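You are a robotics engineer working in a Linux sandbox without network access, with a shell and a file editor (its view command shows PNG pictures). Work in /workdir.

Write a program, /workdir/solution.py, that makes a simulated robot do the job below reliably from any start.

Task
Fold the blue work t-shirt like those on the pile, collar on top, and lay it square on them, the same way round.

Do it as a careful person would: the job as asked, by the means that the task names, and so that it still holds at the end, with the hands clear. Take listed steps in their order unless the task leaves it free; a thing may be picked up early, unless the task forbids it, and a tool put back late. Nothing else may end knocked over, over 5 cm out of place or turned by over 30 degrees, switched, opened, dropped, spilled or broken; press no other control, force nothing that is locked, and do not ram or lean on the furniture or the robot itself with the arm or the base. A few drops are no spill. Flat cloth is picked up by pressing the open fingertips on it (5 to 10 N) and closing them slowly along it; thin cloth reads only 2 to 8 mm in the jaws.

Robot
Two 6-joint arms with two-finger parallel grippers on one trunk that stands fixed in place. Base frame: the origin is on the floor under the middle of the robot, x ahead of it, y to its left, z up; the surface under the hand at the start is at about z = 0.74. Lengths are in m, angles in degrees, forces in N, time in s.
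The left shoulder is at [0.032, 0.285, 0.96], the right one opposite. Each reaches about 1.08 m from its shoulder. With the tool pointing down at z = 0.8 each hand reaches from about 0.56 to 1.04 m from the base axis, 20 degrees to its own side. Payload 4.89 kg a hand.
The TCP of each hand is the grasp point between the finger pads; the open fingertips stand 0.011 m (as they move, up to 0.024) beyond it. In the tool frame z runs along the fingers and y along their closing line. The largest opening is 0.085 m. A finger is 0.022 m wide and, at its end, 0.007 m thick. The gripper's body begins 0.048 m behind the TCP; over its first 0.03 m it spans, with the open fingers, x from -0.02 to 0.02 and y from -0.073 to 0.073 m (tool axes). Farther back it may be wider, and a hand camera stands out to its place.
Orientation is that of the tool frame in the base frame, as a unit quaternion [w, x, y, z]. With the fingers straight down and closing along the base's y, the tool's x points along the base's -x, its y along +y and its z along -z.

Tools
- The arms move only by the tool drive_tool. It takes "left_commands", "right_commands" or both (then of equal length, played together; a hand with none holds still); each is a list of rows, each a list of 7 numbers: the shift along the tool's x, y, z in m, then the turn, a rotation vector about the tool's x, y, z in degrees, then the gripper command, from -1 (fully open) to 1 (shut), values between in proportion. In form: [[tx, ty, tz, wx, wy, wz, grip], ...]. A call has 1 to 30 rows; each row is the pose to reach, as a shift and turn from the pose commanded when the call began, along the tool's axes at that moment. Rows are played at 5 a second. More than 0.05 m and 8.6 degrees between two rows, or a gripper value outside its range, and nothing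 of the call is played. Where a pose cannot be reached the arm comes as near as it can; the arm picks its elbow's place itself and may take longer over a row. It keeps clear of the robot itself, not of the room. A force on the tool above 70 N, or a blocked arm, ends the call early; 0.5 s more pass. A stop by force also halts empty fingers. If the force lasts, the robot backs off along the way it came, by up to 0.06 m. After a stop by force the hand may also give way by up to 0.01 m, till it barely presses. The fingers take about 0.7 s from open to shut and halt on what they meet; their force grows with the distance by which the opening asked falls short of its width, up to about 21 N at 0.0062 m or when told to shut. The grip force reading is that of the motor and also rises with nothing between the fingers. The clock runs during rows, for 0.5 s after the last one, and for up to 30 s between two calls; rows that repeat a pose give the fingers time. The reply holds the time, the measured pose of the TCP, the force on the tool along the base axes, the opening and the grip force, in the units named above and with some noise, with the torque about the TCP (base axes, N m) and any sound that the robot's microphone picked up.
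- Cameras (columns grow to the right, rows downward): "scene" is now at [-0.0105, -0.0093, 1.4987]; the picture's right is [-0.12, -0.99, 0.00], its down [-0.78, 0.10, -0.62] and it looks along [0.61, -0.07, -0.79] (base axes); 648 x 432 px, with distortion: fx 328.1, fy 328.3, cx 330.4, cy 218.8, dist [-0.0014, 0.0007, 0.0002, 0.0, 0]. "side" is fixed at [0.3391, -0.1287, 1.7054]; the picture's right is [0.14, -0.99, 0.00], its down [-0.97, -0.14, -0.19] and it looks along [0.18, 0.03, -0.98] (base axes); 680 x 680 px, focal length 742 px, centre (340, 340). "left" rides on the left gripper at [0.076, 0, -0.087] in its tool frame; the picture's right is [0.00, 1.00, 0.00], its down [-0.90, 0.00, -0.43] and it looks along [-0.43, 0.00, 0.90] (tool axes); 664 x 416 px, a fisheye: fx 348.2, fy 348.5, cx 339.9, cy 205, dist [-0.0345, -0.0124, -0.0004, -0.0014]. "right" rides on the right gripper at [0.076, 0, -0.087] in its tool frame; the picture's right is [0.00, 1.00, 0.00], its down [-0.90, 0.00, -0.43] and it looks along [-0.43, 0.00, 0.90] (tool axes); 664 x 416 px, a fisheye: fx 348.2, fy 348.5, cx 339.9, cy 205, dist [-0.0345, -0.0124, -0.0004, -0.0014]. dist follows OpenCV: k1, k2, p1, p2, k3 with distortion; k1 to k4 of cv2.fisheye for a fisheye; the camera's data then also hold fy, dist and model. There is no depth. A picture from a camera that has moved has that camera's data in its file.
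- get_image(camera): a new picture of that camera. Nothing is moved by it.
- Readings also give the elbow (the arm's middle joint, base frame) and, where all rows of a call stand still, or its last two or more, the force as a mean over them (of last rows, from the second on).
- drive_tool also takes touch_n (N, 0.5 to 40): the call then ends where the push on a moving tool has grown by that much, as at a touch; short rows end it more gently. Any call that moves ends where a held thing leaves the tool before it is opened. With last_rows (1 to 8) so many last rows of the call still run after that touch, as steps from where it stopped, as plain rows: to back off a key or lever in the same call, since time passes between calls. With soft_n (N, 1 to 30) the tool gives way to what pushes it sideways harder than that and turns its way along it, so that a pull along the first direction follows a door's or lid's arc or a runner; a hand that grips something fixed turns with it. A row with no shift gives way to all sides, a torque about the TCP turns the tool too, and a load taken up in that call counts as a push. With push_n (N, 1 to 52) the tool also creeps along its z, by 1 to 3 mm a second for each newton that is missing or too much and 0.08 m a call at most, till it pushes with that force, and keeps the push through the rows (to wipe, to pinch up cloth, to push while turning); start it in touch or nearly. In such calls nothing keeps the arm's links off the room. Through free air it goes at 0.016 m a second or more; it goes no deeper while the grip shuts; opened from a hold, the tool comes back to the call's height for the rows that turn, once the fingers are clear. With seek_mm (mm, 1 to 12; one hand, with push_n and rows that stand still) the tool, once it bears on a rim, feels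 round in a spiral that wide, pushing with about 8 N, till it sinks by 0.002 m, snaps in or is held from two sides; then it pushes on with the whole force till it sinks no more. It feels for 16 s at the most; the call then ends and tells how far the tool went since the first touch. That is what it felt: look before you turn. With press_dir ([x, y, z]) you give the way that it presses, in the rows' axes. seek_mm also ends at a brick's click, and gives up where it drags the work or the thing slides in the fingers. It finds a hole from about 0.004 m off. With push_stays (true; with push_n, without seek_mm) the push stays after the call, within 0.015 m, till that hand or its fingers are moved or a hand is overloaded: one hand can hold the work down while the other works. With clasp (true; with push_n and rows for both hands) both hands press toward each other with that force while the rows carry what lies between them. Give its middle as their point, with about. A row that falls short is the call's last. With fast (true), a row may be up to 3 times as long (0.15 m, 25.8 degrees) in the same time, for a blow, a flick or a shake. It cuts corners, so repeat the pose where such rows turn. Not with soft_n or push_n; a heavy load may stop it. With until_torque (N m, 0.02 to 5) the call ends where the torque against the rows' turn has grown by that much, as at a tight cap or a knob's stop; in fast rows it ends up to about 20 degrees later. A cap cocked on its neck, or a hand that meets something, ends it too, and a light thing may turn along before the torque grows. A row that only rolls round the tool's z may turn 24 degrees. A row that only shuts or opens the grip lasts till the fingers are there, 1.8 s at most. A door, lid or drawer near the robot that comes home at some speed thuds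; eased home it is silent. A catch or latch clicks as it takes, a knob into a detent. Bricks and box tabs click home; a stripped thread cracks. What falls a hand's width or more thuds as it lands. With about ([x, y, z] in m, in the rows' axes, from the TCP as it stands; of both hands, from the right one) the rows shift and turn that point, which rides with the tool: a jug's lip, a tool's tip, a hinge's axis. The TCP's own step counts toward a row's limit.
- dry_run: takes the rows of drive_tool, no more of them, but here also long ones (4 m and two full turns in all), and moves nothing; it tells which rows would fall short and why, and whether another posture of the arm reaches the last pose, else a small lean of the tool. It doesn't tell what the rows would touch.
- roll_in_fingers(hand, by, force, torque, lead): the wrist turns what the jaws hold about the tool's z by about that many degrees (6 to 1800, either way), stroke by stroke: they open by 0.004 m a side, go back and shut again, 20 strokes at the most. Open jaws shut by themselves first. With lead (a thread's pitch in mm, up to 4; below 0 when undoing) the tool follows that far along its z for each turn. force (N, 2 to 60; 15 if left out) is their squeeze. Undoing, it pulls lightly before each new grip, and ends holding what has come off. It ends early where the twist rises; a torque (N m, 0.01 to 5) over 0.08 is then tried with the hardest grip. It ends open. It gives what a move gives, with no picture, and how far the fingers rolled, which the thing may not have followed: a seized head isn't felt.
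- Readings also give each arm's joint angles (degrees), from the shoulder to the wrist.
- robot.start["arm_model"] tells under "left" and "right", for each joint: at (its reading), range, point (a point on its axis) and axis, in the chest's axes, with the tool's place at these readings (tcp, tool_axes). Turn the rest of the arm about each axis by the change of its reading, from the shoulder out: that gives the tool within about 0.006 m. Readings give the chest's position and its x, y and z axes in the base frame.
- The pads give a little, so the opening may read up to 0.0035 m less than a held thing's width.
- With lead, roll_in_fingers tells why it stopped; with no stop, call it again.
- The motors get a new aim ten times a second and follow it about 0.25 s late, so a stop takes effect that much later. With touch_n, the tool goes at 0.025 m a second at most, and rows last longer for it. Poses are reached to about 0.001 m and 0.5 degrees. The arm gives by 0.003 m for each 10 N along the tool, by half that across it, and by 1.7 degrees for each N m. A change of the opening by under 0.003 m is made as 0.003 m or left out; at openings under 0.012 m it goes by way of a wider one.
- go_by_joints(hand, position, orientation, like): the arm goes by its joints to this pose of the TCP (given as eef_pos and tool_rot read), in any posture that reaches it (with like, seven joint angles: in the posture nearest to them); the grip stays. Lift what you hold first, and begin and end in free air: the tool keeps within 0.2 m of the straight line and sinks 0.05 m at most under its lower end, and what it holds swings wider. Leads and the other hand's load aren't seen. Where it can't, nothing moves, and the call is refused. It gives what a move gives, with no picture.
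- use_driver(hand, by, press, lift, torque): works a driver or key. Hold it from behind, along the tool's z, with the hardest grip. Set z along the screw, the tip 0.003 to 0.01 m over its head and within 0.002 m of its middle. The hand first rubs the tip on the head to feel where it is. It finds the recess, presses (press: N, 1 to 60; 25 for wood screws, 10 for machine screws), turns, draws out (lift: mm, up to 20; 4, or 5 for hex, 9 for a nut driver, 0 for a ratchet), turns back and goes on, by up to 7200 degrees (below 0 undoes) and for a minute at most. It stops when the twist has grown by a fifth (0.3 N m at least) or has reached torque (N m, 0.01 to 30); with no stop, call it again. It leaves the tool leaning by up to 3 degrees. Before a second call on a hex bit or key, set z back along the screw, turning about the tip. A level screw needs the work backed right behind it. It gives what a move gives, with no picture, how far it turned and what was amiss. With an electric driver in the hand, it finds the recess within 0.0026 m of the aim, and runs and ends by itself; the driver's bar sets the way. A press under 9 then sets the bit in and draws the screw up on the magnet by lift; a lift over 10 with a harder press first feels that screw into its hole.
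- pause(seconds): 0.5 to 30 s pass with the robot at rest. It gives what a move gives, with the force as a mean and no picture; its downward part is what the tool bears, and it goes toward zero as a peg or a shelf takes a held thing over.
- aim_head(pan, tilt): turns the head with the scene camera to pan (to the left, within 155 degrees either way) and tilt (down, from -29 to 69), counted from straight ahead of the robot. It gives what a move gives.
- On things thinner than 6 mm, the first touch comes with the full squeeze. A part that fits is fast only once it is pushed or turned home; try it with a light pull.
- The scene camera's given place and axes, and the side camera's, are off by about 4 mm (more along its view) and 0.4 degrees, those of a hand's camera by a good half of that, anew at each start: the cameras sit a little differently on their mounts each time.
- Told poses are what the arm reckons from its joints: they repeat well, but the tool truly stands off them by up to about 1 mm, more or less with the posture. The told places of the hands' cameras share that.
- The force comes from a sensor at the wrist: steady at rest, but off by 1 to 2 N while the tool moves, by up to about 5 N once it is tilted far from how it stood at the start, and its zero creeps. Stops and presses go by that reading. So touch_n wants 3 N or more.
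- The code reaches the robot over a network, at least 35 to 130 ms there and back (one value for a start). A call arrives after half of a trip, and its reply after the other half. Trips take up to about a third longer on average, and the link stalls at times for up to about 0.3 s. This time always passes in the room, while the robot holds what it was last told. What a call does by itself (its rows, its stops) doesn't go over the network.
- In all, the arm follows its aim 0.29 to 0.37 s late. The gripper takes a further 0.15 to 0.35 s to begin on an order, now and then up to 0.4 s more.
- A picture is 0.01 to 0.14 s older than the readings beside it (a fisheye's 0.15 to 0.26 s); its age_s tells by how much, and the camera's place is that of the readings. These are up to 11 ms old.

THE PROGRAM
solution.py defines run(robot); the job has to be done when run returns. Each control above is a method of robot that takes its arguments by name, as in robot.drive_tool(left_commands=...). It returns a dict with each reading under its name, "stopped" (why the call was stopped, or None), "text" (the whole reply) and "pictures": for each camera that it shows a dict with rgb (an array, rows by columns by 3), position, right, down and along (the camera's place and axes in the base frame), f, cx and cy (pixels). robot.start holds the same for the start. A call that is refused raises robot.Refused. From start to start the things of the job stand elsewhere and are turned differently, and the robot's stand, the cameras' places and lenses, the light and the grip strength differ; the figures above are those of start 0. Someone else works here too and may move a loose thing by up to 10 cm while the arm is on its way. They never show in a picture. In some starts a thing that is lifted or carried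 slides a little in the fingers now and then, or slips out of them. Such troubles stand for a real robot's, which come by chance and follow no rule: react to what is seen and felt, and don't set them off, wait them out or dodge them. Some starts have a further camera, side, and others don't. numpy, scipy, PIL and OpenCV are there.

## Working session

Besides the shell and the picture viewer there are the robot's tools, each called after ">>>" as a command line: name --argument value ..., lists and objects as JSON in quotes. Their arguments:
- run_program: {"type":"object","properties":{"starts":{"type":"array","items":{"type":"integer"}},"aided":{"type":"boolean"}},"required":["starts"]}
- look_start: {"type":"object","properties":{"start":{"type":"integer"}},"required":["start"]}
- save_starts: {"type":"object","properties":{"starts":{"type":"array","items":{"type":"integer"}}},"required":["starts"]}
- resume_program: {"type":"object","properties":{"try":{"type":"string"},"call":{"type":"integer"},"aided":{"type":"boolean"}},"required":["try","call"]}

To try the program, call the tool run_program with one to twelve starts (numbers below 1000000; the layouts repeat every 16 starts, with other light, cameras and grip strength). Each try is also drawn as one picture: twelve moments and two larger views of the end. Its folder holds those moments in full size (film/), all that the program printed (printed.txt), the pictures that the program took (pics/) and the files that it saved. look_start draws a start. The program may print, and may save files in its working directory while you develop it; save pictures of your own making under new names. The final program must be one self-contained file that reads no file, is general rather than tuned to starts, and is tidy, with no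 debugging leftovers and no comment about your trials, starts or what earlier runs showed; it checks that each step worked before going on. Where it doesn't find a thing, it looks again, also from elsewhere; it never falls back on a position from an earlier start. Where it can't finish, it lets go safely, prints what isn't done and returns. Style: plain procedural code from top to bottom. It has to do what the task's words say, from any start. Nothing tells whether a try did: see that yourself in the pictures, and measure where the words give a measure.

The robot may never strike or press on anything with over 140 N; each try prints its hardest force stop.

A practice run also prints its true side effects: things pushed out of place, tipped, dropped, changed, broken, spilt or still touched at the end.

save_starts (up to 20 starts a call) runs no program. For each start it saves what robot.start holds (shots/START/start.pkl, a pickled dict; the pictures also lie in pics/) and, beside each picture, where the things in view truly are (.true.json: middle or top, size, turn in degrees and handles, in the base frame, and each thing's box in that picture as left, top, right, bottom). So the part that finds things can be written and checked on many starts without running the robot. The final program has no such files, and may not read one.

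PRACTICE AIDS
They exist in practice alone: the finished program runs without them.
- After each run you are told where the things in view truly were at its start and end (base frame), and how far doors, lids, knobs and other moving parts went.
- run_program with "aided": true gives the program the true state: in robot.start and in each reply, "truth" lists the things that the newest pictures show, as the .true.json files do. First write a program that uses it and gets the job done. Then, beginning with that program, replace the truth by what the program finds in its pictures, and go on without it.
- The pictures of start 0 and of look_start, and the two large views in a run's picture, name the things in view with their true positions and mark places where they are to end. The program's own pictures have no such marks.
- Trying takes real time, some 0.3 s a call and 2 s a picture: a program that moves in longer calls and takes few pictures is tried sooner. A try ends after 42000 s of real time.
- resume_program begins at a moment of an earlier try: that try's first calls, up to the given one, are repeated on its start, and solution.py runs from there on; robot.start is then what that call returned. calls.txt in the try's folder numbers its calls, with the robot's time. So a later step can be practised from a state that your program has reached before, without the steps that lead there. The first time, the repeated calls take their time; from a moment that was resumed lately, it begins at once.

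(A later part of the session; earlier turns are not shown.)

View /workdir/v/m1.png

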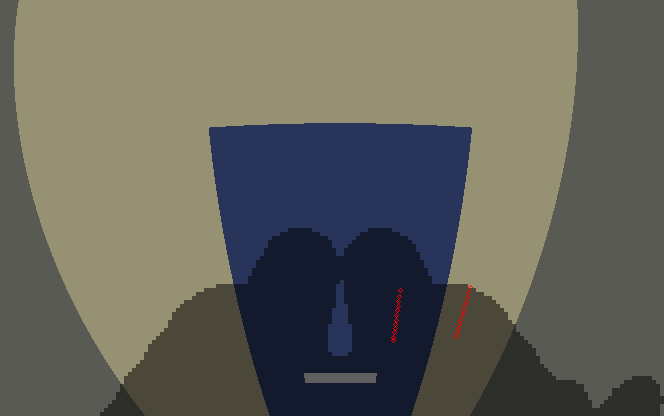

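```bash
cd /workdir && ls && wc -l dev/*.py && cat dev/core.py
```

```text
allmock.sh
build.py
cal.py
cam.py
dev
geo.py
geo2.py
geo3.py
geo4.py
geo5.py
holds.py
laid.py
mock.py
mont.py
old
pics
runs
shots
solution.py
start0
t1.py
t10.py
t2.py
t3.py
t4.py
t5.py
t6.py
t7.py
t8.py
t9.py
v
  388 dev/core.py
    9 dev/e1.py
   17 dev/e2.py
   19 dev/e3.py
   32 dev/e4.py
   33 dev/e5.py
   68 dev/e6.py
  204 dev/e7.py
   45 dev/e8.py
   37 dev/e9.py
  219 dev/fold.py
  141 dev/grip.py
  357 dev/lib.py
  111 dev/shape.py
  194 dev/spread.py
   80 dev/survey.py
 1954 total
import time, pickle  #dbg
from itertools import product

import numpy as np
import cv2
from scipy import ndimage
from scipy.spatial.transform import Rotation

HANDS = ("left", "right")
OTHER = {"left": "right", "right": "left"}
OUT = {"left": 1.0, "right": -1.0}
UP = np.array([0.0, 0.0, 1.0])
TABLE = 0.74
UPPER, FORE, OFFSET, WRIST, TOOL = 0.425, 0.392, 0.127, 0.1, 0.242
FOOT = {"left": np.array([0.06, 0.42, 0.96]), "right": np.array([0.06, -0.42, 0.96])}
CELL = 0.003
GRID = np.stack(np.meshgrid(np.arange(0.1, 1.6, CELL), np.arange(-1.4, 1.3, CELL), indexing="ij"), -1)
S = {}


class Trouble(Exception):
    pass


def note(*a):  #dbg
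    with open("log.txt", "a") as f:  #dbg
        print(*[np.round(x, 3).tolist() if isinstance(x, (np.ndarray, float)) else x for x in a], file=f)  #dbg


def save(name, im):  #dbg
    S["n"] = S.get("n", 0) + 1  #dbg
    cv2.imwrite(f"d{S['n']:03d}_{name}.png", im)  #dbg


# ---------------------------------------------------------------- geometry

def unit(v):
    v = np.asarray(v, float)
    return v / (np.linalg.norm(v) + 1e-12)


def heading(deg):
    return np.array([np.cos(np.radians(deg)), np.sin(np.radians(deg))])


def bearing(v):
    return float(np.degrees(np.arctan2(v[1], v[0])))


def wrap(deg, period=360.0):
    return (deg + period / 2) % period - period / 2


def leftward(v):
    return np.array([-v[1], v[0]])


def at(xy, z):
    return np.array([xy[0], xy[1], z])


def turned(axis, deg):
    return Rotation.from_rotvec(unit(axis) * np.radians(deg)).as_matrix()


def down(yaw=0.0, tilt=0.0):
    """Tool pointing down, jaws closing across the heading yaw, fingers tilted toward that heading."""
    return turned(UP, yaw) @ turned([0, -1, 0], tilt) @ np.diag([-1.0, 1.0, -1.0])


def posture(hand, p, R):
    """Joint places of an arm for a tool pose; span is the distance from shoulder to wrist."""
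    wrist = np.asarray(p) - TOOL * R[:, 2]
    d = wrist - FOOT[hand]
    pan = np.arctan2(d[1], d[0]) + OUT[hand] * np.arcsin(OFFSET / max(np.hypot(d[0], d[1]), OFFSET))
    ahead = np.array([np.cos(pan), np.sin(pan), 0.0])
    across = np.cross(UP, ahead)
    link = unit(np.cross(R[:, 2], across))
    cuff = wrist - WRIST * link
    r, h = (cuff - FOOT[hand]) @ ahead, cuff[2] - FOOT[hand][2]
    span = np.hypot(r, h)
    rise = np.arctan2(h, r) + np.arccos(np.clip((UPPER ** 2 + span ** 2 - FORE ** 2) / (2 * UPPER * span), -1, 1))
    roll = np.degrees(np.arctan2(-R[:, 0] @ np.cross(link, R[:, 2]), -R[:, 0] @ link))
    return {"span": span, "roll": roll, "wrist": wrist, "cuff": cuff, "inward": -OUT[hand] * across,
            "elbow": FOOT[hand] + UPPER * (np.cos(rise) * ahead + np.sin(rise) * UP)}


def reaches(hand, p, R, floor=TABLE, most=0.803):
    a = posture(hand, p, R)
    if not (0.175 <= a["span"] <= most and abs(a["roll"]) < 168):
        return False
    bench = S["bench"]
    for end, radius in [(end, r) for *ends, r in limbs(hand, p, R, 0.045)[4:10] for end in ends]:
        if (end[2] - radius < floor + 0.006 or end[0] + radius > bench.get("back", 9) - 0.02
                or end[1] - radius < bench.get("right", -9) or np.hypot(end[0], end[1]) - radius < 0.08):
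            return False
    return True


def leaned(hand, p, R, limit=90, floor=TABLE, wish=0):
    """R leaned away from the arm's foot just as far as it takes to reach p; None where p is out of reach."""
    axis = np.cross(at(np.asarray(p) - FOOT[hand], 0), UP)
    for angle in sorted(range(-30, limit + 1, 2), key=lambda a: abs(a - wish)):
        if reaches(hand, p, turned(axis, angle) @ R, floor):
            return turned(axis, angle) @ R
    return None


def fingertip(width):
    """How far the fingertips stand beyond the TCP at this opening."""
    return np.sqrt(0.0572 ** 2 - (width / 2 - 0.0049) ** 2) - 0.0326


def limbs(hand, p, R, width):
    """The arm as capsules (end, end, radius), the four of the fingers first."""
    a = posture(hand, p, R)
    side, foot, elbow, cuff = a["inward"], FOOT[hand], a["elbow"], a["cuff"]
    half, z = width / 2, R[:, 2]
    parts = []
    for y in (R[:, 1], -R[:, 1]):
        parts += [(p + y * (half + 0.004) + z * (fingertip(width) - 0.006), p + y * (half + 0.008) - z * 0.02, 0.015),
                  (p + y * (half + 0.015) - z * 0.03, p + y * (half / 2 + 0.03) - z * 0.08, 0.024)]
    return parts + [(p - z * 0.07, p - z * 0.1, 0.035), (p - z * 0.095, p - z * 0.095 + R[:, 0] * 0.08, 0.026),
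                    (a["wrist"] - z * 0.02, p - z * 0.09, 0.052), (cuff, a["wrist"], 0.06),
                    (cuff - side * OFFSET, cuff + side * 0.02, 0.058), (elbow, cuff - side * OFFSET, 0.058),
                    (elbow + side * 0.16, elbow, 0.075), (foot + side * 0.138, elbow + side * 0.131, 0.066),
                    (foot, foot + side * 0.17, 0.075), (foot - UP * 0.15, foot, 0.08)]


def beads(parts):
    """Capsules as rows of spheres: x, y, z, radius."""
    return np.array([[*(a + (b - a) * s), r] for a, b, r in parts
                     for s in np.linspace(0, 1, int(np.linalg.norm(b - a) / (0.6 * r)) + 2)])


def gap(a, b):
    return float((np.linalg.norm(a[:, None, :3] - b[None, :, :3], axis=-1) - a[:, None, 3] - b[None, :, 3]).min())


def clearance(poses, width=0.045):  #dbg
    return gap(*(beads(limbs(h, *poses[h][:2], width)) for h in HANDS))  #dbg


def best_pair(options, width):
    """Of each hand's options (cost, place, turn) the cheapest two that keep the arms apart, or None."""
    arms = {}
    for pair in sorted(product(*(range(len(options[h])) for h in HANDS)), key=lambda ks: sum(options[h][k][0] for h, k in zip(HANDS, ks))):
        for h, k in zip(HANDS, pair):
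            if (h, k) not in arms:
                arms[h, k] = beads(limbs(h, *options[h][k][1:], width))
        if gap(*(arms[key] for key in zip(HANDS, pair))) > 0.025:
            return {h: options[h][k][1:] for h, k in zip(HANDS, pair)}
    return None


# ---------------------------------------------------------------- motion

def pose(hand):
    w, x, y, z = S["now"][hand + "_tool_rot"]
    return np.array(S["now"][hand + "_eef_pos"], float), Rotation.from_quat([x, y, z, w]).as_matrix()


def yaw_of(R):
    return bearing(R[:, 1]) - 90


def opening(hand):
    return S["now"][hand + "_grip_width"]


def holds(hand):
    return S["jaw"][hand] == 0 and opening(hand) > 0.0012


def take(reply):
    if "left_eef_pos" in reply:
        S["now"] = reply
    return reply


def play(paths, **options):
    """Play rows of (position, rotation, opening) for one or both hands; returns why it stopped, if it did."""
    count = len(next(iter(paths.values())))
    for first in range(0, count, 30):
        commands = {}
        for hand, path in paths.items():
            p0, R0 = pose(hand)
            commands[hand + "_commands"], last = [], np.zeros(3)
            for p, R, S["jaw"][hand] in path[first:first + 30]:
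                spin = Rotation.from_matrix(R0.T @ R).as_rotvec(degrees=True)
                last = spin - 360 * unit(spin) * (np.linalg.norm(spin - last) > 180)
                commands[hand + "_commands"].append([float(v) for v in (*R0.T @ (p - p0), *last, np.clip(1 - 2 * S["jaw"][hand] / 0.085, -1, 1))])
        t0 = time.time()  #dbg
        r = take(S["robot"].drive_tool(**commands, **options))
        extra = [l for l in r["text"].split("\n") if l and not l.startswith(("left_", "right_", "time_s", "chest", "head", "left joints", "right joints", "truth"))]  #dbg
        if extra: note("   >>", " / ".join(extra)[:300])  #dbg
        note(f"t={r['time_s']:.1f} n={min(30, count - first)} real={time.time() - t0:.0f}", *[f"| {h[0]} {np.round(r[h+'_eef_pos'],3)} F{r[h+'_wrist_force']} w={r[h+'_grip_width']}" for h in HANDS])  #dbg
        if r["stopped"]:
            return r["stopped"]
        if any(np.linalg.norm(pose(h)[0] - paths[h][first:first + 30][-1][0]) > 0.015 for h in paths):
            return "fell short"
    return None


def rows(ways, step):
    """Rows from the present poses through waypoints (position, rotation[, opening]), the hands in step."""
    last = {h: pose(h) for h in ways}
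    width = dict(S["jaw"])
    paths = {h: [] for h in ways}
    for k in range(len(next(iter(ways.values())))):
        legs, count = {}, 1
        for h, way in ways.items():
            (p0, R0), (p, R) = last[h], way[k][:2]
            width[h] = way[k][2] if len(way[k]) > 2 else width[h]
            spin = Rotation.from_matrix(R0.T @ R).as_rotvec()
            rolls = [posture(h, p0 + (p - p0) * s, R0 @ Rotation.from_rotvec(spin * s).as_matrix())["roll"] for s in (0, 0.5, 1)]
            if abs(rolls[1] - (rolls[0] + rolls[2]) / 2) > 130:
                spin -= 2 * np.pi * unit(spin)
            count = max(count, int(np.ceil(max(np.linalg.norm(p - p0) / step, np.degrees(np.linalg.norm(spin)) / max(7.8, 170 * step)))))
            legs[h], last[h] = (p0, R0, p, spin), (p, R)
        for h, (p0, R0, p, spin) in legs.items():
            paths[h] += [(p0 + (p - p0) * s, R0 @ Rotation.from_rotvec(spin * s).as_matrix(), width[h])
                         for s in np.arange(1, count + 1) / count]
    return paths


def move(ways, step=0.045, rest=0, **options):
    """Go through the waypoints in rows of this length and wait there for some rows; returns why it stopped, if it did."""
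    paths = {h: path + path[-1:] * rest for h, path in rows(ways, step).items()}
    why = play(paths, **options, **({"fast": True} if step > 0.046 else {}))
    if why in ("fell short",) or (why and "left the tool" in why):
        why = play(rows({h: way[-1:] for h, way in ways.items()}, min(step, 0.045)), **options)
    return why


def spot(hand, p, yaw=0.0, wish=0):
    """A pose at p with the tool as upright as the arm's reach allows, drawn in where p is too far."""
    p = np.asarray(p, float)
    for _ in range(60):
        R = leaned(hand, p, down(yaw), wish=wish)
        if R is not None:
            return p, R
        p = p + 0.01 * unit(FOOT[hand] + [0.45, 0, 0] - p)
    raise Trouble("a place is out of reach")


def carrying(tips, yaws, floor=TABLE):
    """Poses that bring both shut hands' fingertips to these points, leaned no more than reach and room ask for, or None."""
    options = {}
    for h in HANDS:
        inward = np.cross(tips[OTHER[h]] - tips[h], UP)
        turns = [leaned(h, tips[h] + 0.015 * UP, turned(inward, tilt) @ down(yaws[h]), 80 - tilt, floor) for tilt in (0, 15, 30, 45)]
        options[h] = [(R[2, 2], tips[h] - R[:, 2] * fingertip(0.0), R) for R in turns if R is not None]
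    return best_pair(options, 0.01)


def carry(stations, step=0.045, rest=0):
    """Take both hands through a list of poses; returns whether they got there and still hold the cloth."""
    if any(poses is None for poses in stations):
        raise Trouble("a place is out of reach")
    return not move({h: [poses[h] for poses in stations] for h in HANDS}, step, rest) and all(holds(h) for h in HANDS)


def set_jaws(hands, width):
    return play({h: [(*pose(h), width)] for h in hands})


# ---------------------------------------------------------------- pictures

def project(pic, points):
    d = (points - np.asarray(pic["position"])).astype(np.float32)
    x, y, z = (d @ np.asarray(pic[k], np.float32) for k in ("right", "down", "along"))
    k = pic.get("dist")
    if pic.get("model") == "fisheye":
        r = np.hypot(x, y) + 1e-9
        t = np.arctan2(r, z)
        s = t * np.polyval([k[3], k[2], k[1], k[0], 1], t * t) / r
        u, v, ok = x * s, y * s, t < 0.98
    else:
        u, v = x / np.maximum(z, 0.02), y / np.maximum(z, 0.02)
        r2 = u * u + v * v
        ok = (z > 0.02) & (r2 < 4)
        if k is not None:
            s = np.polyval([k[4], k[1], k[0], 1], r2)
            u, v = u * s + 2 * k[2] * u * v + k[3] * (r2 + 2 * u * u), v * s + k[2] * (r2 + 2 * v * v) + 2 * k[3] * u * v
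    u, v = u * pic["f"] + pic["cx"], v * pic.get("fy", pic["f"]) + pic["cy"]
    height, width = pic["rgb"].shape[:2]
    return u, v, ok & (u >= 1) & (v >= 1) & (u <= width - 2) & (v <= height - 2)


def rays(pic, u, v):
    x, y = (u - pic["cx"]) / pic["f"], (v - pic["cy"]) / pic.get("fy", pic["f"])
    z = np.ones_like(x)
    if pic.get("model") == "fisheye":
        k, t = pic["dist"], np.linspace(0, 1.4, 200)
        r = np.hypot(x, y) + 1e-9
        t = np.interp(r, t * np.polyval([k[3], k[2], k[1], k[0], 1], t * t), t)
        x, y, z = x / r * np.sin(t), y / r * np.sin(t), np.cos(t)
    d = np.stack([x, y, z], -1) @ np.array([pic["right"], pic["down"], pic["along"]])
    return d / np.linalg.norm(d, axis=-1, keepdims=True)


def behind_arms(pic, camera):
    """The pixels that show the robot's own arms."""
    height, width = pic["rgb"].shape[:2]
    d = rays(pic, *np.meshgrid(np.arange(1.5, width, 4), np.arange(1.5, height, 4))).astype(np.float32)
    hit = np.zeros(d.shape[:2], bool)
    for hand in HANDS:
        parts = limbs(hand, *pose(hand), opening(hand))
        for bead in beads(parts[:5] if hand == camera else parts):
            c = (bead[:3] - pic["position"]).astype(np.float32)
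            hit |= d @ c > np.sqrt(max(c @ c - bead[3] ** 2, 0))
    return cv2.resize(hit.astype(np.uint8), (width, height), interpolation=cv2.INTER_NEAREST) > 0


def picture(camera, reply=None):
    """A picture with its blue cloth, the yellow and white of the print on it, and the arms marked."""
    reply = reply or take(S["robot"].get_image(camera=camera))
    for t in reply.get("truth", []):  #dbg
        if t["name"].startswith("blue"): S["truth"] = t; note("   truth", camera, t.get("own_corners"), t.get("neck"), t.get("lies_open"), t.get("top_z"))  #dbg
    S["piletruth"] = [(t["centre"], t["yaw"] + 90) for t in reply.get("truth", []) if t["name"].startswith("folded")]  #dbg
    pic = dict(reply["pictures"][camera])
    tone = np.log(cv2.GaussianBlur(pic["rgb"].astype(np.float32), (0, 0), 0.9) + 4)
    blue, green = tone[..., 2] - tone[..., 1], tone[..., 1] - tone[..., 0]
    cloth = ((blue - 0.6 * green > 0.08) & (blue > 0.11)).astype(np.uint8)
    pic["arms"] = behind_arms(pic, camera).astype(np.uint8)
    pic["cloth"] = ndimage.binary_fill_holes(cv2.morphologyEx(cloth, cv2.MORPH_OPEN, np.ones((3, 3), np.uint8))).astype(np.uint8)
    if camera != "side": S["pk"] = S.get("pk", 0) + 1; pickle.dump({"now": {k: v for k, v in S["now"].items() if k not in ("pictures", "truth", "text")}, "camera": camera, "pile": S["pile"], "bench": S["bench"], "truth": S.get("truth"), "pos": pic["position"]}, open(f"p{S['pk']:03d}_{camera}.pkl", "wb")); note("   pic", S["pk"], camera)  #dbg
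    pic["tone"] = np.stack([tone[..., 1], green, blue], -1)
    return pic


def head_picture(point):
    d = np.asarray(point, float) - S["eye"]
    tilt = np.clip(np.degrees(np.arctan2(-d[2], np.hypot(d[0], d[1]))), -25, 68)
    if np.hypot(bearing(d) - S["gaze"][0], tilt - S["gaze"][1]) > 4:
        S["gaze"] = (bearing(d), float(tilt))
        take(S["robot"].aim_head(pan=S["gaze"][0], tilt=S["gaze"][1]))
    return picture("scene")


def level(xy, z):
    return np.concatenate([xy, np.full(xy.shape[:-1] + (1,), z)], -1)


def lookup(pic, points):
    """For a sheet of points in the room: where the picture shows cloth, where it shows anything, and the tones."""
    u, v, ok = project(pic, points)
    u, v = u.astype(np.float32), v.astype(np.float32)
    seen = ok & (cv2.remap(pic["arms"] * 255, u, v, cv2.INTER_LINEAR) == 0)
    cloth = seen & (cv2.remap(pic["cloth"] * 255, u, v, cv2.INTER_LINEAR) > 127)
    return cloth, seen, cv2.remap(pic["tone"], u, v, cv2.INTER_LINEAR)


def blobs(mask, least):
    """The filled patches of a mask with at least so many cells, largest first."""
    labels, count = ndimage.label(ndimage.binary_fill_holes(mask))
    sizes = np.bincount(labels.ravel(), minlength=count + 1)
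    return [labels == k for k in np.argsort(-sizes) if k and sizes[k] >= least]


def grown(mask, cells):
    return cv2.dilate(mask.astype(np.uint8), cv2.getStructuringElement(cv2.MORPH_ELLIPSE, (2 * cells + 1,) * 2)) > 0


def cell_of(xy):
    return tuple(np.clip(np.round((np.asarray(xy)[:2] - GRID[0, 0]) / CELL).astype(int), 0, np.array(GRID.shape[:2]) - 1))


def begin(robot):
    S.clear()
    S.update(robot=robot, now=robot.start, gaze=(999.0, 999.0), bench={}, pile=None)
    S["jaw"] = {h: opening(h) if opening(h) > 0.015 else 0.0 for h in HANDS}
    S["eye"] = np.array([-0.03, 0.0, 1.48])


def topview(name, pic, marks=(), lines=(), z=TABLE + 0.004, other=None):  #dbg
    im, best = np.zeros(GRID.shape[:2] + (3,), "u1"), np.full(GRID.shape[:2], 99.0)  #dbg
    for q in [pic] + [other] * (other is not None):  #dbg
        u, v, ok = project(q, level(GRID, z))  #dbg
        u[~ok] = -9  #dbg
        cost = np.linalg.norm(level(GRID, z) - q["position"], axis=-1) + 100 * ~ok + 5 * cv2.remap(q["arms"], u.astype("f4"), v.astype("f4"), cv2.INTER_NEAREST)  #dbg
        im[cost < best] = cv2.remap(q["rgb"][..., ::-1].copy(), u.astype("f4"), v.astype("f4"), cv2.INTER_LINEAR)[cost < best]  #dbg
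        best = np.minimum(best, cost)  #dbg
    for m in marks: cv2.circle(im, tuple(int(x) for x in cell_of(m)[::-1]), 3, (0, 0, 255), 1)  #dbg
    for l in lines: cv2.polylines(im, [np.array([cell_of(m)[::-1] for m in l], np.int32)], True, (0, 255, 255), 1)  #dbg
    save(name, im[:400, 130:830][::-1, ::-1])  #dbg
```

```bash
cd /workdir && cat dev/shape.py dev/survey.py dev/grip.py
```

```text
# ---------------------------------------------------------------- the shirt's shape

# Half of the flat shirt's outline from the middle of the neck to the middle of the hem: across, down from the top.
PATTERN = np.array([(0, 0.024), (0.025, 0.022), (0.05, 0.014), (0.075, 0), (0.21, 0.06), (0.345, 0.19), (0.27, 0.29),
                    (0.22, 0.235), (0.22, 0.64), (0, 0.64)])
HALF_BODY, LENGTH = PATTERN[-2]
FOLDED_WIDTH, FOLDED_LENGTH, PILE_TOP = 0.286, 0.372, TABLE + 0.04


def along_line(corners, gap):
    """Evenly spaced points on a chain of straight lines."""
    run = np.concatenate([[0], np.cumsum(np.linalg.norm(np.diff(corners, axis=0), axis=1))])
    s = np.linspace(0, run[-1], int(run[-1] / gap) + 1)
    return np.stack([np.interp(s, run, corners[:, k]) for k in (0, 1)], -1)


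def both_halves(points):  #dbg
    return np.concatenate([points[::-1] * [-1, 1], points])  #dbg


def placed(points, fit):
    """Pattern points on the bench for a fit (x, y of the top's middle, bearing toward the hem)."""
    points, toward = np.asarray(points, float), heading(fit[2])
    return np.asarray(fit[:2]) + points[..., :1] * leftward(toward) + points[..., 1:] * toward


def outline(shirt):
    contour = max(cv2.findContours(shirt.astype(np.uint8), cv2.RETR_EXTERNAL, cv2.CHAIN_APPROX_NONE)[0], key=len)[:, 0]
    points = ndimage.gaussian_filter1d(GRID[contour[:, 1], contour[:, 0]], 1.0, axis=0, mode="wrap")
    return along_line(np.concatenate([points, points[:1]]), 0.004)[:-1]


def bends(edge, reach=5):
    """The angle by which the outline turns at each point, positive at outer corners."""
    before, after = edge - np.roll(edge, reach, 0), np.roll(edge, -reach, 0) - edge
    return np.degrees(np.arctan2(before[:, 0] * after[:, 1] - before[:, 1] * after[:, 0], (before * after).sum(1)))


def find_collars(shirt, seen):
    """Hollows of the outline between two corners that look like the neck: (score, fit), the likeliest first."""
    edge = outline(shirt)
    bend = bends(edge)
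    clear = ~grown(~seen, 2)
    corners = np.flatnonzero((bend > 15) & (bend >= ndimage.maximum_filter1d(bend, 7, mode="wrap")))
    found = []
    for i in corners:
        for j in corners:
            arc = edge[np.arange(i, i + (j - i) % len(edge) + 1) % len(edge)]
            chord = np.linalg.norm(edge[j] - edge[i])
            if not 0.12 < chord < 0.18 or len(arc) * 0.004 > 1.3 * chord or not all(clear[cell_of(p)] for p in arc[3:-3]):
                continue
            middle, across = (edge[i] + edge[j]) / 2, unit(edge[j] - edge[i])
            u, v = (arc - middle) @ across * 2 / chord, (arc - middle) @ leftward(across)
            shape = np.stack([1 - u * u, u * (1 - u * u), np.ones_like(u)], -1)
            terms = np.linalg.lstsq(shape, v, rcond=None)[0]
            rough = np.std(v - shape @ terms) + 0.1 * abs(terms[1])
            if 0.008 < terms[0] < 0.04:
                score = min(terms[0], 0.022) / (rough + 0.001) * min(1, bend[i] / 35, bend[j] / 35) * np.exp(-((chord - 0.15) / 0.03) ** 2)
                found.append((score, np.array([*middle, bearing(leftward(across))])))
    return sorted(found, key=lambda f: -f[0])


def top_edge(across):
    return float(np.interp(abs(across), *PATTERN[:6].T))


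def print_on(cloth, seen, tone):
    """The cells of the light print within a patch of cloth."""
    inner = ~grown(~cloth, 3) & seen
    return inner & (tone[..., 0] > np.median(tone[..., 0][cloth]) + 0.55)


def edge_scan(pic, starts, way, z=TABLE + 0.004, reach=0.2):
    """Where lines from these points along way leave the cloth; lines that the picture does not settle are dropped."""
    steps = np.arange(0, reach + 0.03, 0.001)
    cloth, seen, _ = lookup(pic, level(starts[:, None] + steps[:, None] * way, z))
    bare = ndimage.minimum_filter1d(seen, 11, axis=1, origin=-5) & ndimage.minimum_filter1d(~cloth, 31, axis=1, origin=-15)
    ends = bare.argmax(1)
    good = bare.any(1) & (ends > 3) & cloth[np.arange(len(starts)), ends - 2]
    return (starts + steps[ends, None] * way)[good]


def edge_line(points, way):
    """A straight line through most of these points, running along way: (point, direction)."""
    if len(points) < 4:
        raise Trouble("an edge of the cloth is not in sight")
    s, d = points @ way, points @ leftward(way)
    i, j = np.triu_indices(len(s), len(s) // 3)
    slope = np.median((d[j] - d[i]) / (s[j] - s[i]))
    return way * s.mean() + leftward(way) * np.median(d - slope * (s - s.mean())), unit(way + slope * leftward(way))


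def side_line(pic, fit, side, start, end):
    """The shirt's outer edge on one side between two lengths down from its top."""
    toward = heading(fit[2])
    return edge_line(edge_scan(pic, placed(between([0.08 * side, start], [0.08 * side, end]), fit), side * leftward(toward), reach=0.22), toward)


def hem_line(pic, fit, start, end):
    toward = heading(fit[2])
    return edge_line(edge_scan(pic, placed(between([start, LENGTH - 0.1], [end, LENGTH - 0.1], 20), fit), toward), leftward(toward))


def crossing(first, second):
    return first[0] + first[1] * np.linalg.solve(np.column_stack([first[1], -second[1]]), second[0] - first[0])[0]


def between(a, b, count=12):
    return np.linspace(a, b, count)


# ---------------------------------------------------------------- the bench and what is on it

def bench_edges(pic, seed):
    """Note the first straight colour edges in each direction from a point on the bench."""
    cloth, seen, tone = lookup(pic, level(GRID, TABLE))
    tone = cv2.GaussianBlur(tone * np.float32([1, 4, 2]), (0, 0), 1)
    tone[grown(cloth | ~seen, 7)] = np.nan
    i, j = cell_of(seed)
    for name, axis, way in (("front", 0, -1), ("back", 0, 1), ("right", 1, -1), ("left", 1, 1)):
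        band = tone[:, max(j - 100, 0):j + 100] if axis == 0 else tone[max(i - 50, 0):i + 130].transpose(1, 0, 2)
        jumps = np.linalg.norm(band[6:] - band[:-6], axis=-1)
        strong = np.nan_to_num(jumps) > 0.22
        valid = np.isfinite(jumps).sum(1)
        edge = (valid > 30) & (strong.sum(1) > 0.6 * valid)
        order = np.arange((i, j)[axis], len(jumps)) if way > 0 else np.arange((i, j)[axis] - 6, -1, -1)
        blind = np.cumsum(valid[order] <= 30) * CELL
        found = order[edge[order] & (blind < 0.03)]
        if len(found):
            value = GRID[0, 0, axis] + (found[0] + 3 + 2 * way) * CELL
            S["bench"][name] = (min if way > 0 else max)(value, S["bench"].get(name, value))


def box_of(points):
    """Middle, long axis, length and width of the smallest rectangle round some points."""
    middle, size, angle = cv2.minAreaRect(np.asarray(points, np.float32))
    return np.array(middle, float), heading(angle + (90 if size[0] < size[1] else 0)), max(size), min(size)


def pile_fit(patch, views):
    """The pile's middle and the bearing of its collar end, toward which the yellow of the print lies from the white."""
    middle, axis = box_of(GRID[patch])[:2]
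    _, seen, tone = max(views, key=lambda v: print_on(patch, *v[1:]).sum() if (v[1] & patch).sum() > 0.7 * patch.sum() else 0)
    light = print_on(patch, seen, tone)
    if light.sum() < 20:
        raise Trouble("the print on the pile is not in sight")
    blue = tone[..., 2][light]
    lead = -np.mean((blue - blue.mean()) * (GRID[light] @ axis))
    note("lead", lead, light.sum())  #dbg
    return np.array([*middle, bearing(axis * np.sign(lead))])


def park(hand):
    """A pose beside the work from which the arm hides little of the bench."""
    y = 0.62 if hand == "left" else -0.4
    return (*spot(hand, [0.42, y, 1.05]), 0.045)


def survey():
    """Find the bench's edges, the pile and the loose shirt; returns the place of the shirt."""
    pics = [picture(c, S["robot"].start) for c in ("scene", "left", "right") if c in S["robot"].start["pictures"]]
    scenes = pics[:1]
    ways = {"left": [park("left")], "right": [(*spot("right", [0.5, -0.3, 1.2]), 0.045)]}
    for attempt in range(6):
        move(ways)
        scenes += [head_picture([0.7, y, TABLE]) for y in (0.4, -0.35)]
        pics += scenes[-2:] + [picture("right")]
        views = [lookup(pic, level(GRID, TABLE + 0.02)) for pic in pics]
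        seen = np.any([v[1] for v in views], 0)
        cloth = seen & np.all([v[0] | ~v[1] for v in views], 0)
        found = blobs(cloth, 0.004 / CELL ** 2)
        whole = [b for b in found if (grown(b, 3) & ~seen).sum() < 60 and b.sum() * CELL ** 2 > 0.02]
        fill = [b.sum() * CELL ** 2 / np.prod(box_of(GRID[b])[2:]) for b in whole]
        note("survey", [(np.round(GRID[b].mean(0), 3).tolist(), round(b.sum() * CELL ** 2, 3)) for b in found], np.array(fill))  #dbg
        if len(whole) >= 2 and max(fill) > 0.85:
            S["pile"] = pile_fit(whole.pop(int(np.argmax(fill))), views)
            heap = GRID[whole[0]].mean(0)
            for pic in scenes:
                bench_edges(pic, heap)
            note("pile", S["pile"], "bench", {k: round(float(v), 3) for k, v in S["bench"].items()})  #dbg
            if {"front", "back", "left"} <= set(S["bench"]):
                return heap
        unseen = [grown(b, 3) & ~seen for b in found]
        unseen = [GRID[u].mean(0) for u in unseen if u.sum() >= 60]
        goal = unseen[0] if unseen else np.array([0.55, (-0.6, 0.0)[attempt % 2]])
        ways = {"right": [spot("right", at(goal + [0.05, 0], 1.15))], "left": [spot("left", [0.55, (0.3, 0.7)[attempt % 2], 1.1])]}
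        if attempt == 2:
            pics = []
    raise Trouble("the shirt, the pile and the bench were not all found")


# ---------------------------------------------------------------- taking hold of cloth

def left_end(pile):
    return placed([FOLDED_WIDTH / 2, 0], pile)[1] + FOLDED_LENGTH / 2 * abs(heading(pile[2])[1])


def work_y(span):
    """Where along the bench something so wide lies clear of the pile and best in reach of both hands."""
    return float(max(min(0.0, S["bench"]["left"] - 0.1 - span / 2), left_end(S["pile"]) + 0.04 + span / 2))


def on_pile(xy):
    """The places on the bench that the pile covers or hides from the head."""
    d, axis = xy - S["pile"][:2], heading(S["pile"][2])
    return (np.abs(d @ axis - 0.03) < FOLDED_LENGTH / 2 + 0.06) & (np.abs(d @ leftward(axis) + 0.02) < FOLDED_WIDTH / 2 + 0.05)


def on_bench(xy):
    bench = S["bench"]
    return (xy[..., 0] > bench["front"] - 0.1) & (xy[..., 0] < bench["back"] + 0.2) & (xy[..., 1] < bench["left"] + 0.05) & ~on_pile(xy)


def shirt_in(pic):
    """The shirt's patch on the bench (or None), the cells that the picture shows, and their tones."""
    cloth, seen, tone = lookup(pic, level(GRID, TABLE + 0.004))
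    free = on_bench(GRID)
    found = blobs(cloth & free, 0.004 / CELL ** 2)
    return (found[0] if found else None), seen & free, tone


def see_shirt(near):
    """The shirt on the bench as the head sees it."""
    for y in (near[1], near[1] + 0.4, near[1] - 0.4):
        pic = head_picture([near[0], y, TABLE])
        shirt, seen, tone = shirt_in(pic)
        if shirt is not None:
            S["dbgpic"] = pic  #dbg
            S["shirt"] = GRID[shirt].mean(0)
            return shirt, seen, tone
    raise Trouble("the shirt is not in sight")


def farthest(points, way, depth=0.012):
    along = points @ way
    return points[along > along.max() - depth].mean(0)


def touching(xy, R, width, up):
    """The TCP's place when the lowest point of the fingertips is so far above the bench at xy."""
    return at(xy, TABLE + up + 0.011 * abs(R[2, 0])) - R[:, 2] * fingertip(width)


def grasps(hand, xy, yaw, leeway):
    """The ways in which a hand can put both fingertips on the bench at xy, the jaws closing about across yaw."""
    pan, found = bearing(xy - FOOT[hand][:2]), []
    pan += np.clip(wrap(yaw_of(pose(hand)[1]) - pan), -25, 25)
    if xy[0] < S["bench"]["front"] + 0.005:
        return found
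    for turn in range(-leeway, leeway + 1, 15):
        for tilt in range(-20, 41, 10):
            R = down(pan + wrap(yaw + turn - pan, 180), tilt)
            if all(reaches(hand, touching(xy, R, 0.04, up), R) for up in (0, 0.12)):
                found.append((abs(turn) + 1.2 * abs(tilt), touching(xy, R, 0.04, 0.03), R))
    return found


def grasp_turns(targets, leeway):
    """Turns of the tools for the targets (point, inward) at which the arms keep apart, or None."""
    poses = best_pair({h: grasps(h, targets[h][0], bearing(targets[h][1]), leeway) if h in targets else [(0, *pose(h))] for h in HANDS}, 0.045)
    return poses and {h: (targets[h][0], poses[h][1]) for h in targets}


def hover(goals, up=0.12):
    """Bring open hands above their goals (place, turn), first rising clear of the cloth."""
    ways = {}
    for h, (xy, R) in goals.items():
        p0, R0 = pose(h)
        ways[h] = [(at(p0, max(p0[2], TABLE + 0.12)), R0, 0.045), (touching(xy, R, 0.045, up), R, 0.045)]
    return move(ways, step=0.08, rest=1)


def pinch(goals, width):
    """Press the open fingertips on the cloth and close them along the bench."""
    if move({h: [(touching(xy, R, width, up), R, width) for up in (0.04, 0.008, 0.002, -0.001)] for h, (xy, R) in goals.items()}):
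        return False
    if play({h: [(touching(xy, R, w, up), R, w) for w, up in ((0.6 * width, -0.001), (0.0, 0.0))] for h, (xy, R) in goals.items()}):
        set_jaws(goals, 0.0)
    return all(holds(h) for h in goals)


def close_look(hand, point, inward, corner):
    """Where the hand's camera finds an edge or a corner that was seen from afar: (place to pinch, inward) or None."""
    pic = picture(hand)
    if not corner:
        ends = edge_scan(pic, between(*(point + 0.04 * inward + s * leftward(inward) for s in (-0.012, 0.012)), 7), -inward, reach=0.09)
        return (np.median(ends, 0) + 0.014 * inward, inward) if len(ends) > 2 else None
    steps = np.arange(-0.07, 0.07, 0.0015)
    area = point + np.stack(np.meshgrid(steps, steps, indexing="ij"), -1)
    found = blobs(lookup(pic, level(area, TABLE + 0.004))[0] & (np.linalg.norm(area - point, axis=-1) < corner + 0.015), 150)
    if not found:
        return None
    points = area[found[0]]
    end = farthest(points, -inward, 0.004)
    inward = unit(points[np.linalg.norm(points - end, axis=1) < 0.035].mean(0) - end)
    return (end + 0.018 * inward, inward) if np.linalg.norm(end - point) < corner else None


def take_hold(targets, leeway=90, width=0.04):
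    """Pinch with each hand its target (point on the outline, inward, search radius for a corner or 0 for an edge)."""
    goals = grasp_turns(targets, leeway)
    if not goals:
        note("no grasp", targets)  #dbg
        return False
    let_go(targets)
    if hover(goals):
        return False
    found = {h: close_look(h, *target) for h, target in targets.items()}
    for h in targets: note("target", h, *targets[h], "->", *(found[h] or ()))  #dbg
    goals = all(found.values()) and grasp_turns(found, leeway)
    return bool(goals) and pinch(goals, width)


def let_go(hands):
    if any(S["jaw"][h] < 0.02 for h in hands):
        set_jaws(hands, 0.045)


def withdraw(hands):
    """Open, rise clear of the cloth and go aside."""
    let_go(hands)
    move({h: [(at(pose(h)[0], max(pose(h)[0][2], TABLE + 0.16)), pose(h)[1]), park(h)] for h in hands}, step=0.08)


def look_along(fit, stations, width):
    """The hands' pictures from above the shirt, so far down from its top, looking toward the collar."""
    let_go(stations)
    move({h: [(at(pose(h)[0], max(pose(h)[0][2], TABLE + 0.12)), pose(h)[1]),
              (*spot(h, at(placed(place, fit), TABLE + 0.27), fit[2] + 180), width)] for h, place in stations.items()}, step=0.08, rest=1)
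    return {h: picture(h) for h in stations}
```

```bash
cd /workdir && cat dev/spread.py
```

```text
# ---------------------------------------------------------------- opening the shirt up

def hanging(hands):
    """How far the shirt hangs below the hands; None where they have lost it."""
    top = np.mean([pose(h)[0] for h in hands], 0)
    pic = head_picture(top - UP * 0.3)
    ys = [pose(h)[0][1] for h in hands]
    y, depth = np.meshgrid(np.arange(min(ys) - 0.13, max(ys) + 0.13, 0.004), np.arange(0.0, top[2] - TABLE + 0.05, 0.004))
    sheet = np.stack([0 * y + top[0], y, top[2] - depth], -1)
    cloth, seen, tone = lookup(pic, sheet)
    sight = sheet - pic["position"]
    behind = pic["position"] + sight * (TABLE - pic["position"][2]) / np.minimum(sight[..., 2:], -0.01)
    found = blobs(cloth & ~on_pile(behind[..., :2]), 300)
    if not found or not all(holds(h) for h in hands):
        return None
    note("hanging", float(depth[found[0]].max()), print_on(found[0], seen, tone).sum(), max(ys) - min(ys))  #dbg
    return float(depth[found[0]].max())


def first_grip():
    """Take a pointed lobe of the heap."""
    shirt, seen, _ = see_shirt(S["shirt"])
    for hand in (S["first"], OTHER[S["first"]]):
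        R = leaned(hand, at(S["shirt"] - [0.08, 0], TABLE + 0.3), down(), 20)
        if R is not None:
            move({hand: [(at(S["shirt"] - [0.08, 0], TABLE + 0.3), R, 0.085)], OTHER[hand]: [park(OTHER[hand])]}, step=0.08, rest=1)
            close = shirt_in(picture(hand))
            if close[0] is not None and (close[0] & shirt).sum() > 0.6 * shirt.sum():
                shirt, seen = close[:2]
            break
    edge = outline(shirt)
    bend, blind = bends(edge), grown(~seen, 4)
    middle = box_of(edge)[0]
    tips = [k for k in np.flatnonzero(bend >= ndimage.maximum_filter1d(bend, 11, mode="wrap")) if not blind[cell_of(edge[k])]]
    tips.sort(key=lambda k: abs(wrap(bearing(edge[k] - middle) + 130)) + max(0, 60 - bend[k]))
    note("tips", [(round(bearing(edge[k] - middle)), round(bend[k])) for k in tips])  #dbg
    for k in tips:
        inward = unit(edge[k - 6] + edge[(k + 6) % len(edge)] - 2 * edge[k])
        for hand in (S["first"], OTHER[S["first"]]):
            if grasps(hand, edge[k], bearing(inward), 90):
                if np.linalg.norm(pose(OTHER[hand])[0] - park(OTHER[hand])[0]) > 0.05:
                    withdraw([OTHER[hand]])
                return take_hold({hand: (edge[k], inward, 0.02)})
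    return False


def second_grip(hand):
    """Let the shirt hang from one hand, trail its lowest tip on the bench and take that; returns the length between."""
    free, side = OTHER[hand], OUT[hand]
    x, y = max(S["bench"]["front"] + 0.11, 0.55), min(work_y(0.6), 0.22)
    p = pose(hand)[0]
    let_go([free])
    move({hand: [spot(hand, at(p, max(p[2], 1.0))), spot(hand, [x, y + 0.1 * side, 1.3]), spot(hand, [x, y + 0.1 * side, 1.56])],
          free: [spot(free, at(pose(free)[0], 1.05)), park(free), park(free)]}, step=0.08, rest=2)
    depth = hanging([hand])
    if depth is None:
        return None
    move({hand: [spot(hand, [x, y - 0.03 * side, TABLE + depth + 0.04]), spot(hand, [x, y + 0.3 * side, TABLE + max(depth - 0.22, 0.15)])]}, step=0.06)
    for _ in range(2):
        points = GRID[see_shirt([x, y])[0]]
        points = points[np.abs(points[:, 0] - x) < 0.2]
        if len(points) and take_hold({free: (farthest(points, np.array([0, -side])), np.array([0, side]), 0.045)}):
            S["newer"] = free
            return min(depth - 0.08, np.linalg.norm(pose("left")[0] - pose("right")[0]) + 0.15)
        withdraw([free])
    return None


def lay_start(sideways):
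    return max(S["bench"]["front"] - 0.05, 0.35) if sideways else max(S["bench"]["front"] + 0.04, 0.42)


def lift_and_stretch(span, yaws, height=1.4):
    """Raise both hands before the head and draw them apart till the cloth between them is just taut."""
    x, y = max(S["bench"]["front"], 0.52), min(work_y(span), 0.3)
    ends = {h: spot(h, [x, y + OUT[h] * 0.42, height], yaws[h]) for h in HANDS}
    starts = {h: pose(h)[0] for h in HANDS}
    goals = {h: np.array([x, y + OUT[h] * span / 2, height]) for h in HANDS}
    middle = {h: spot(h, at((starts[h] + goals[h]) / 2, max(1.1, max(p[2] for p in starts.values()))), yaws[h]) for h in HANDS}
    lean = {h: max((ends[h][1], spot(h, goals[h], yaws[h])[1]), key=lambda R: R[2, 2]) for h in HANDS}
    move({h: [middle[h], (goals[h], lean[h])] for h in HANDS}, step=0.07, rest=1)
    if not all(holds(h) for h in HANDS):
        return False
    move({h: [(ends[h][0], lean[h])] for h in HANDS}, step=0.02, touch_n=3.0)
    move({h: [(pose(h)[0] - [0, OUT[h] * 0.01, 0], lean[h])] for h in HANDS})
    return all(holds(h) for h in HANDS)


def lay_out(depth, yaws, sideways):
    """Lower the shirt while drawing it away from the robot: all of it if held by a side, else its lower part."""
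    span = pose("left")[0][1] - pose("right")[0][1]
    middle = work_y(span + (0.14 if sideways else 0.0))
    y = {h: middle + OUT[h] * span / 2 for h in HANDS}
    x0 = lay_start(sideways)
    x1 = min(x0 + (depth + 0.02 if sideways else min(depth - 0.02, 0.33)), S["bench"]["back"] - 0.1)

    def station(x):
        return [x, TABLE + max(0.035, depth + 0.04 - (x - x0))]

    while x1 > x0 + 0.2 and any(leaned(h, np.insert(station(x1), 1, y[h]), down(yaws[h]), 50) is None for h in HANDS):
        x1 -= 0.01
    move({h: [spot(h, np.insert(station(x), 1, y[h]), yaws[h]) for x in np.linspace(x0, x1, 4)] for h in HANDS}, step=0.06)
    S["shirt"] = np.array([(x0 + x1) / 2, middle])
    return np.array([x0 + 0.345, middle + 0.33, -90.0])


def next_grip(depth):
    """Move one hand to the near end of the laid shirt: (whether the hold is now by a side, length between the hands)."""
    shirt = see_shirt(S["shirt"])[0]
    points = GRID[shirt]
    tip = farthest(points, heading(180))
    left, right = (farthest(points[points[:, 0] < tip[0] + 0.15], heading(a), 0.006) for a in (135, -135))
    blunt = (left[1] - right[1] > 0.25 and max(left[0], right[0]) < tip[0] + 0.1
             and all(shirt[cell_of(p + [0.03, 0])] for p in between(left, right)[2:-2]))
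    off_middle = tip[1] - (pose("left")[0][1] + pose("right")[0][1]) / 2
    first = OTHER[S["newer"]] if depth < 0.5 or abs(off_middle) < 0.12 else "right" if off_middle > 0 else "left"
    offers = [("right", (left, heading(-45), 0.045))] * bool(blunt) + [(h, (tip, heading(0), 0.045)) for h in (first, OTHER[first])]
    note("near end", tip, left, right, "blunt", blunt, "off", off_middle, first)  #dbg
    topview("blunt" if blunt else "tip", S["dbgpic"], [offers[0][1][0]])  #dbg
    for k, (hand, target) in enumerate(offers):
        if grasp_turns({hand: target}, 90):
            if not take_hold({hand: target}):
                break
            S["newer"] = hand
            line = pose(OTHER[hand])[0] - pose(hand)[0]
            return blunt and k == 0, np.hypot(line[1], abs(line[0]) + abs(line[2]) - 0.04) - 0.03
    withdraw([h for h in HANDS if not holds(h)] or [first])
    return False, None


def inspect_side(guess):
    """Let go and look at a shirt laid with its collar to the left: its fit, near hem corner, and whether it can be folded."""
    if pose("left")[0][2] > TABLE + 0.08:
        move({h: [spot(h, at(pose(h)[0], TABLE + 0.06), yaw_of(pose(h)[1]))] for h in HANDS}, step=0.06)
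    pics = look_along(guess, {"left": [-0.06, 0.28], "right": [-0.08, 0.8]}, 0.085)
    top, seen, tone = shirt_in(pics["left"])
    bottom = shirt_in(pics["right"])[0]
    collars = [] if top is None or bottom is None else find_collars(top, seen)
    note("collars", [(round(float(s), 1), np.round(f, 3).tolist()) for s, f in collars], guess)  #dbg
    fit = next((f for score, f in collars if score > 2.5 and np.linalg.norm(f[:2] - guess[:2]) < 0.22 and abs(wrap(f[2] - guess[2])) < 40), None)
    if fit is None: topview("nocollar", pics["left"], other=pics["right"])  #dbg
    if fit is None:
        return None
    toward = heading(fit[2])
    corner = farthest(GRID[bottom], unit(toward - leftward(toward)), 0.004)
    face_up = (print_on(top, seen, tone) & (np.linalg.norm(GRID - placed([0, 0.19], fit), axis=-1) < 0.11)).sum() > 30
    try:
        rough = np.array([*fit[:2], bearing(corner - fit[:2]) + np.degrees(np.arctan2(HALF_BODY, LENGTH))])
        square = crossing(hem_line(pics["right"], rough, -0.16, 0.05), side_line(pics["right"], rough, -1, LENGTH - 0.22, LENGTH - 0.06))
        exact = np.array([*fit[:2], bearing(square - fit[:2]) + np.degrees(np.arctan2(HALF_BODY, LENGTH))])
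        faults = np.array([np.linalg.norm(square - fit[:2]) - np.hypot(HALF_BODY, LENGTH), np.linalg.norm(square - corner) / 2, wrap(exact[2] - fit[2]) / 400])
        sleeve = top[cell_of(placed([-0.29, 0.19], exact))]
        note("side", fit, exact, "faults", faults, "sleeve", sleeve, "face", face_up)  #dbg
        if sleeve and np.abs(faults).max() < 0.025:
            topview("flat" if face_up else "back", pics["left"], [corner], [placed(both_halves(PATTERN), exact)], other=pics["right"])  #dbg
            return exact, corner, face_up
    except Trouble:
        pass
    topview("rough", pics["left"], [corner], [placed(both_halves(PATTERN), fit)], other=pics["right"])  #dbg
    return fit, corner, False


def spread_out():
    """Pass the shirt from hold to hold till it lies flat, print up, collar to the left; returns its fit."""
    sideways, span = False, None
    while S["lays"] < S["rounds"]:
        S["lays"] += 1
        if span is None or not all(holds(h) for h in HANDS):
            if not any(holds(h) for h in HANDS) and not first_grip():
                withdraw(HANDS)
                continue
            sideways, span = False, second_grip("left" if holds("left") else "right")
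            yaws = {h: 0.0 for h in HANDS}
        depth = span and lift_and_stretch(span, yaws) and hanging(HANDS)
        span = None
        if not depth:
            continue
        guess = lay_out(depth, yaws, sideways)
        if not sideways:
            sideways, span = next_grip(depth)
            continue
        found = inspect_side(guess)
        if found is None:
            withdraw(HANDS)
            continue
        fit, corner, ready = found
        if ready:
            return fit
        if take_hold({"left": (placed([-0.2, top_edge(0.2)], fit), heading(fit[2] + 24), 0), "right": (corner, heading(fit[2] + 135), 0.045)}):
            span = np.linalg.norm(pose("left")[0] - pose("right")[0]) - 0.01
            yaws = {h: yaw_of(pose(h)[1]) for h in HANDS}
    raise Trouble("the shirt could not be spread out")
```

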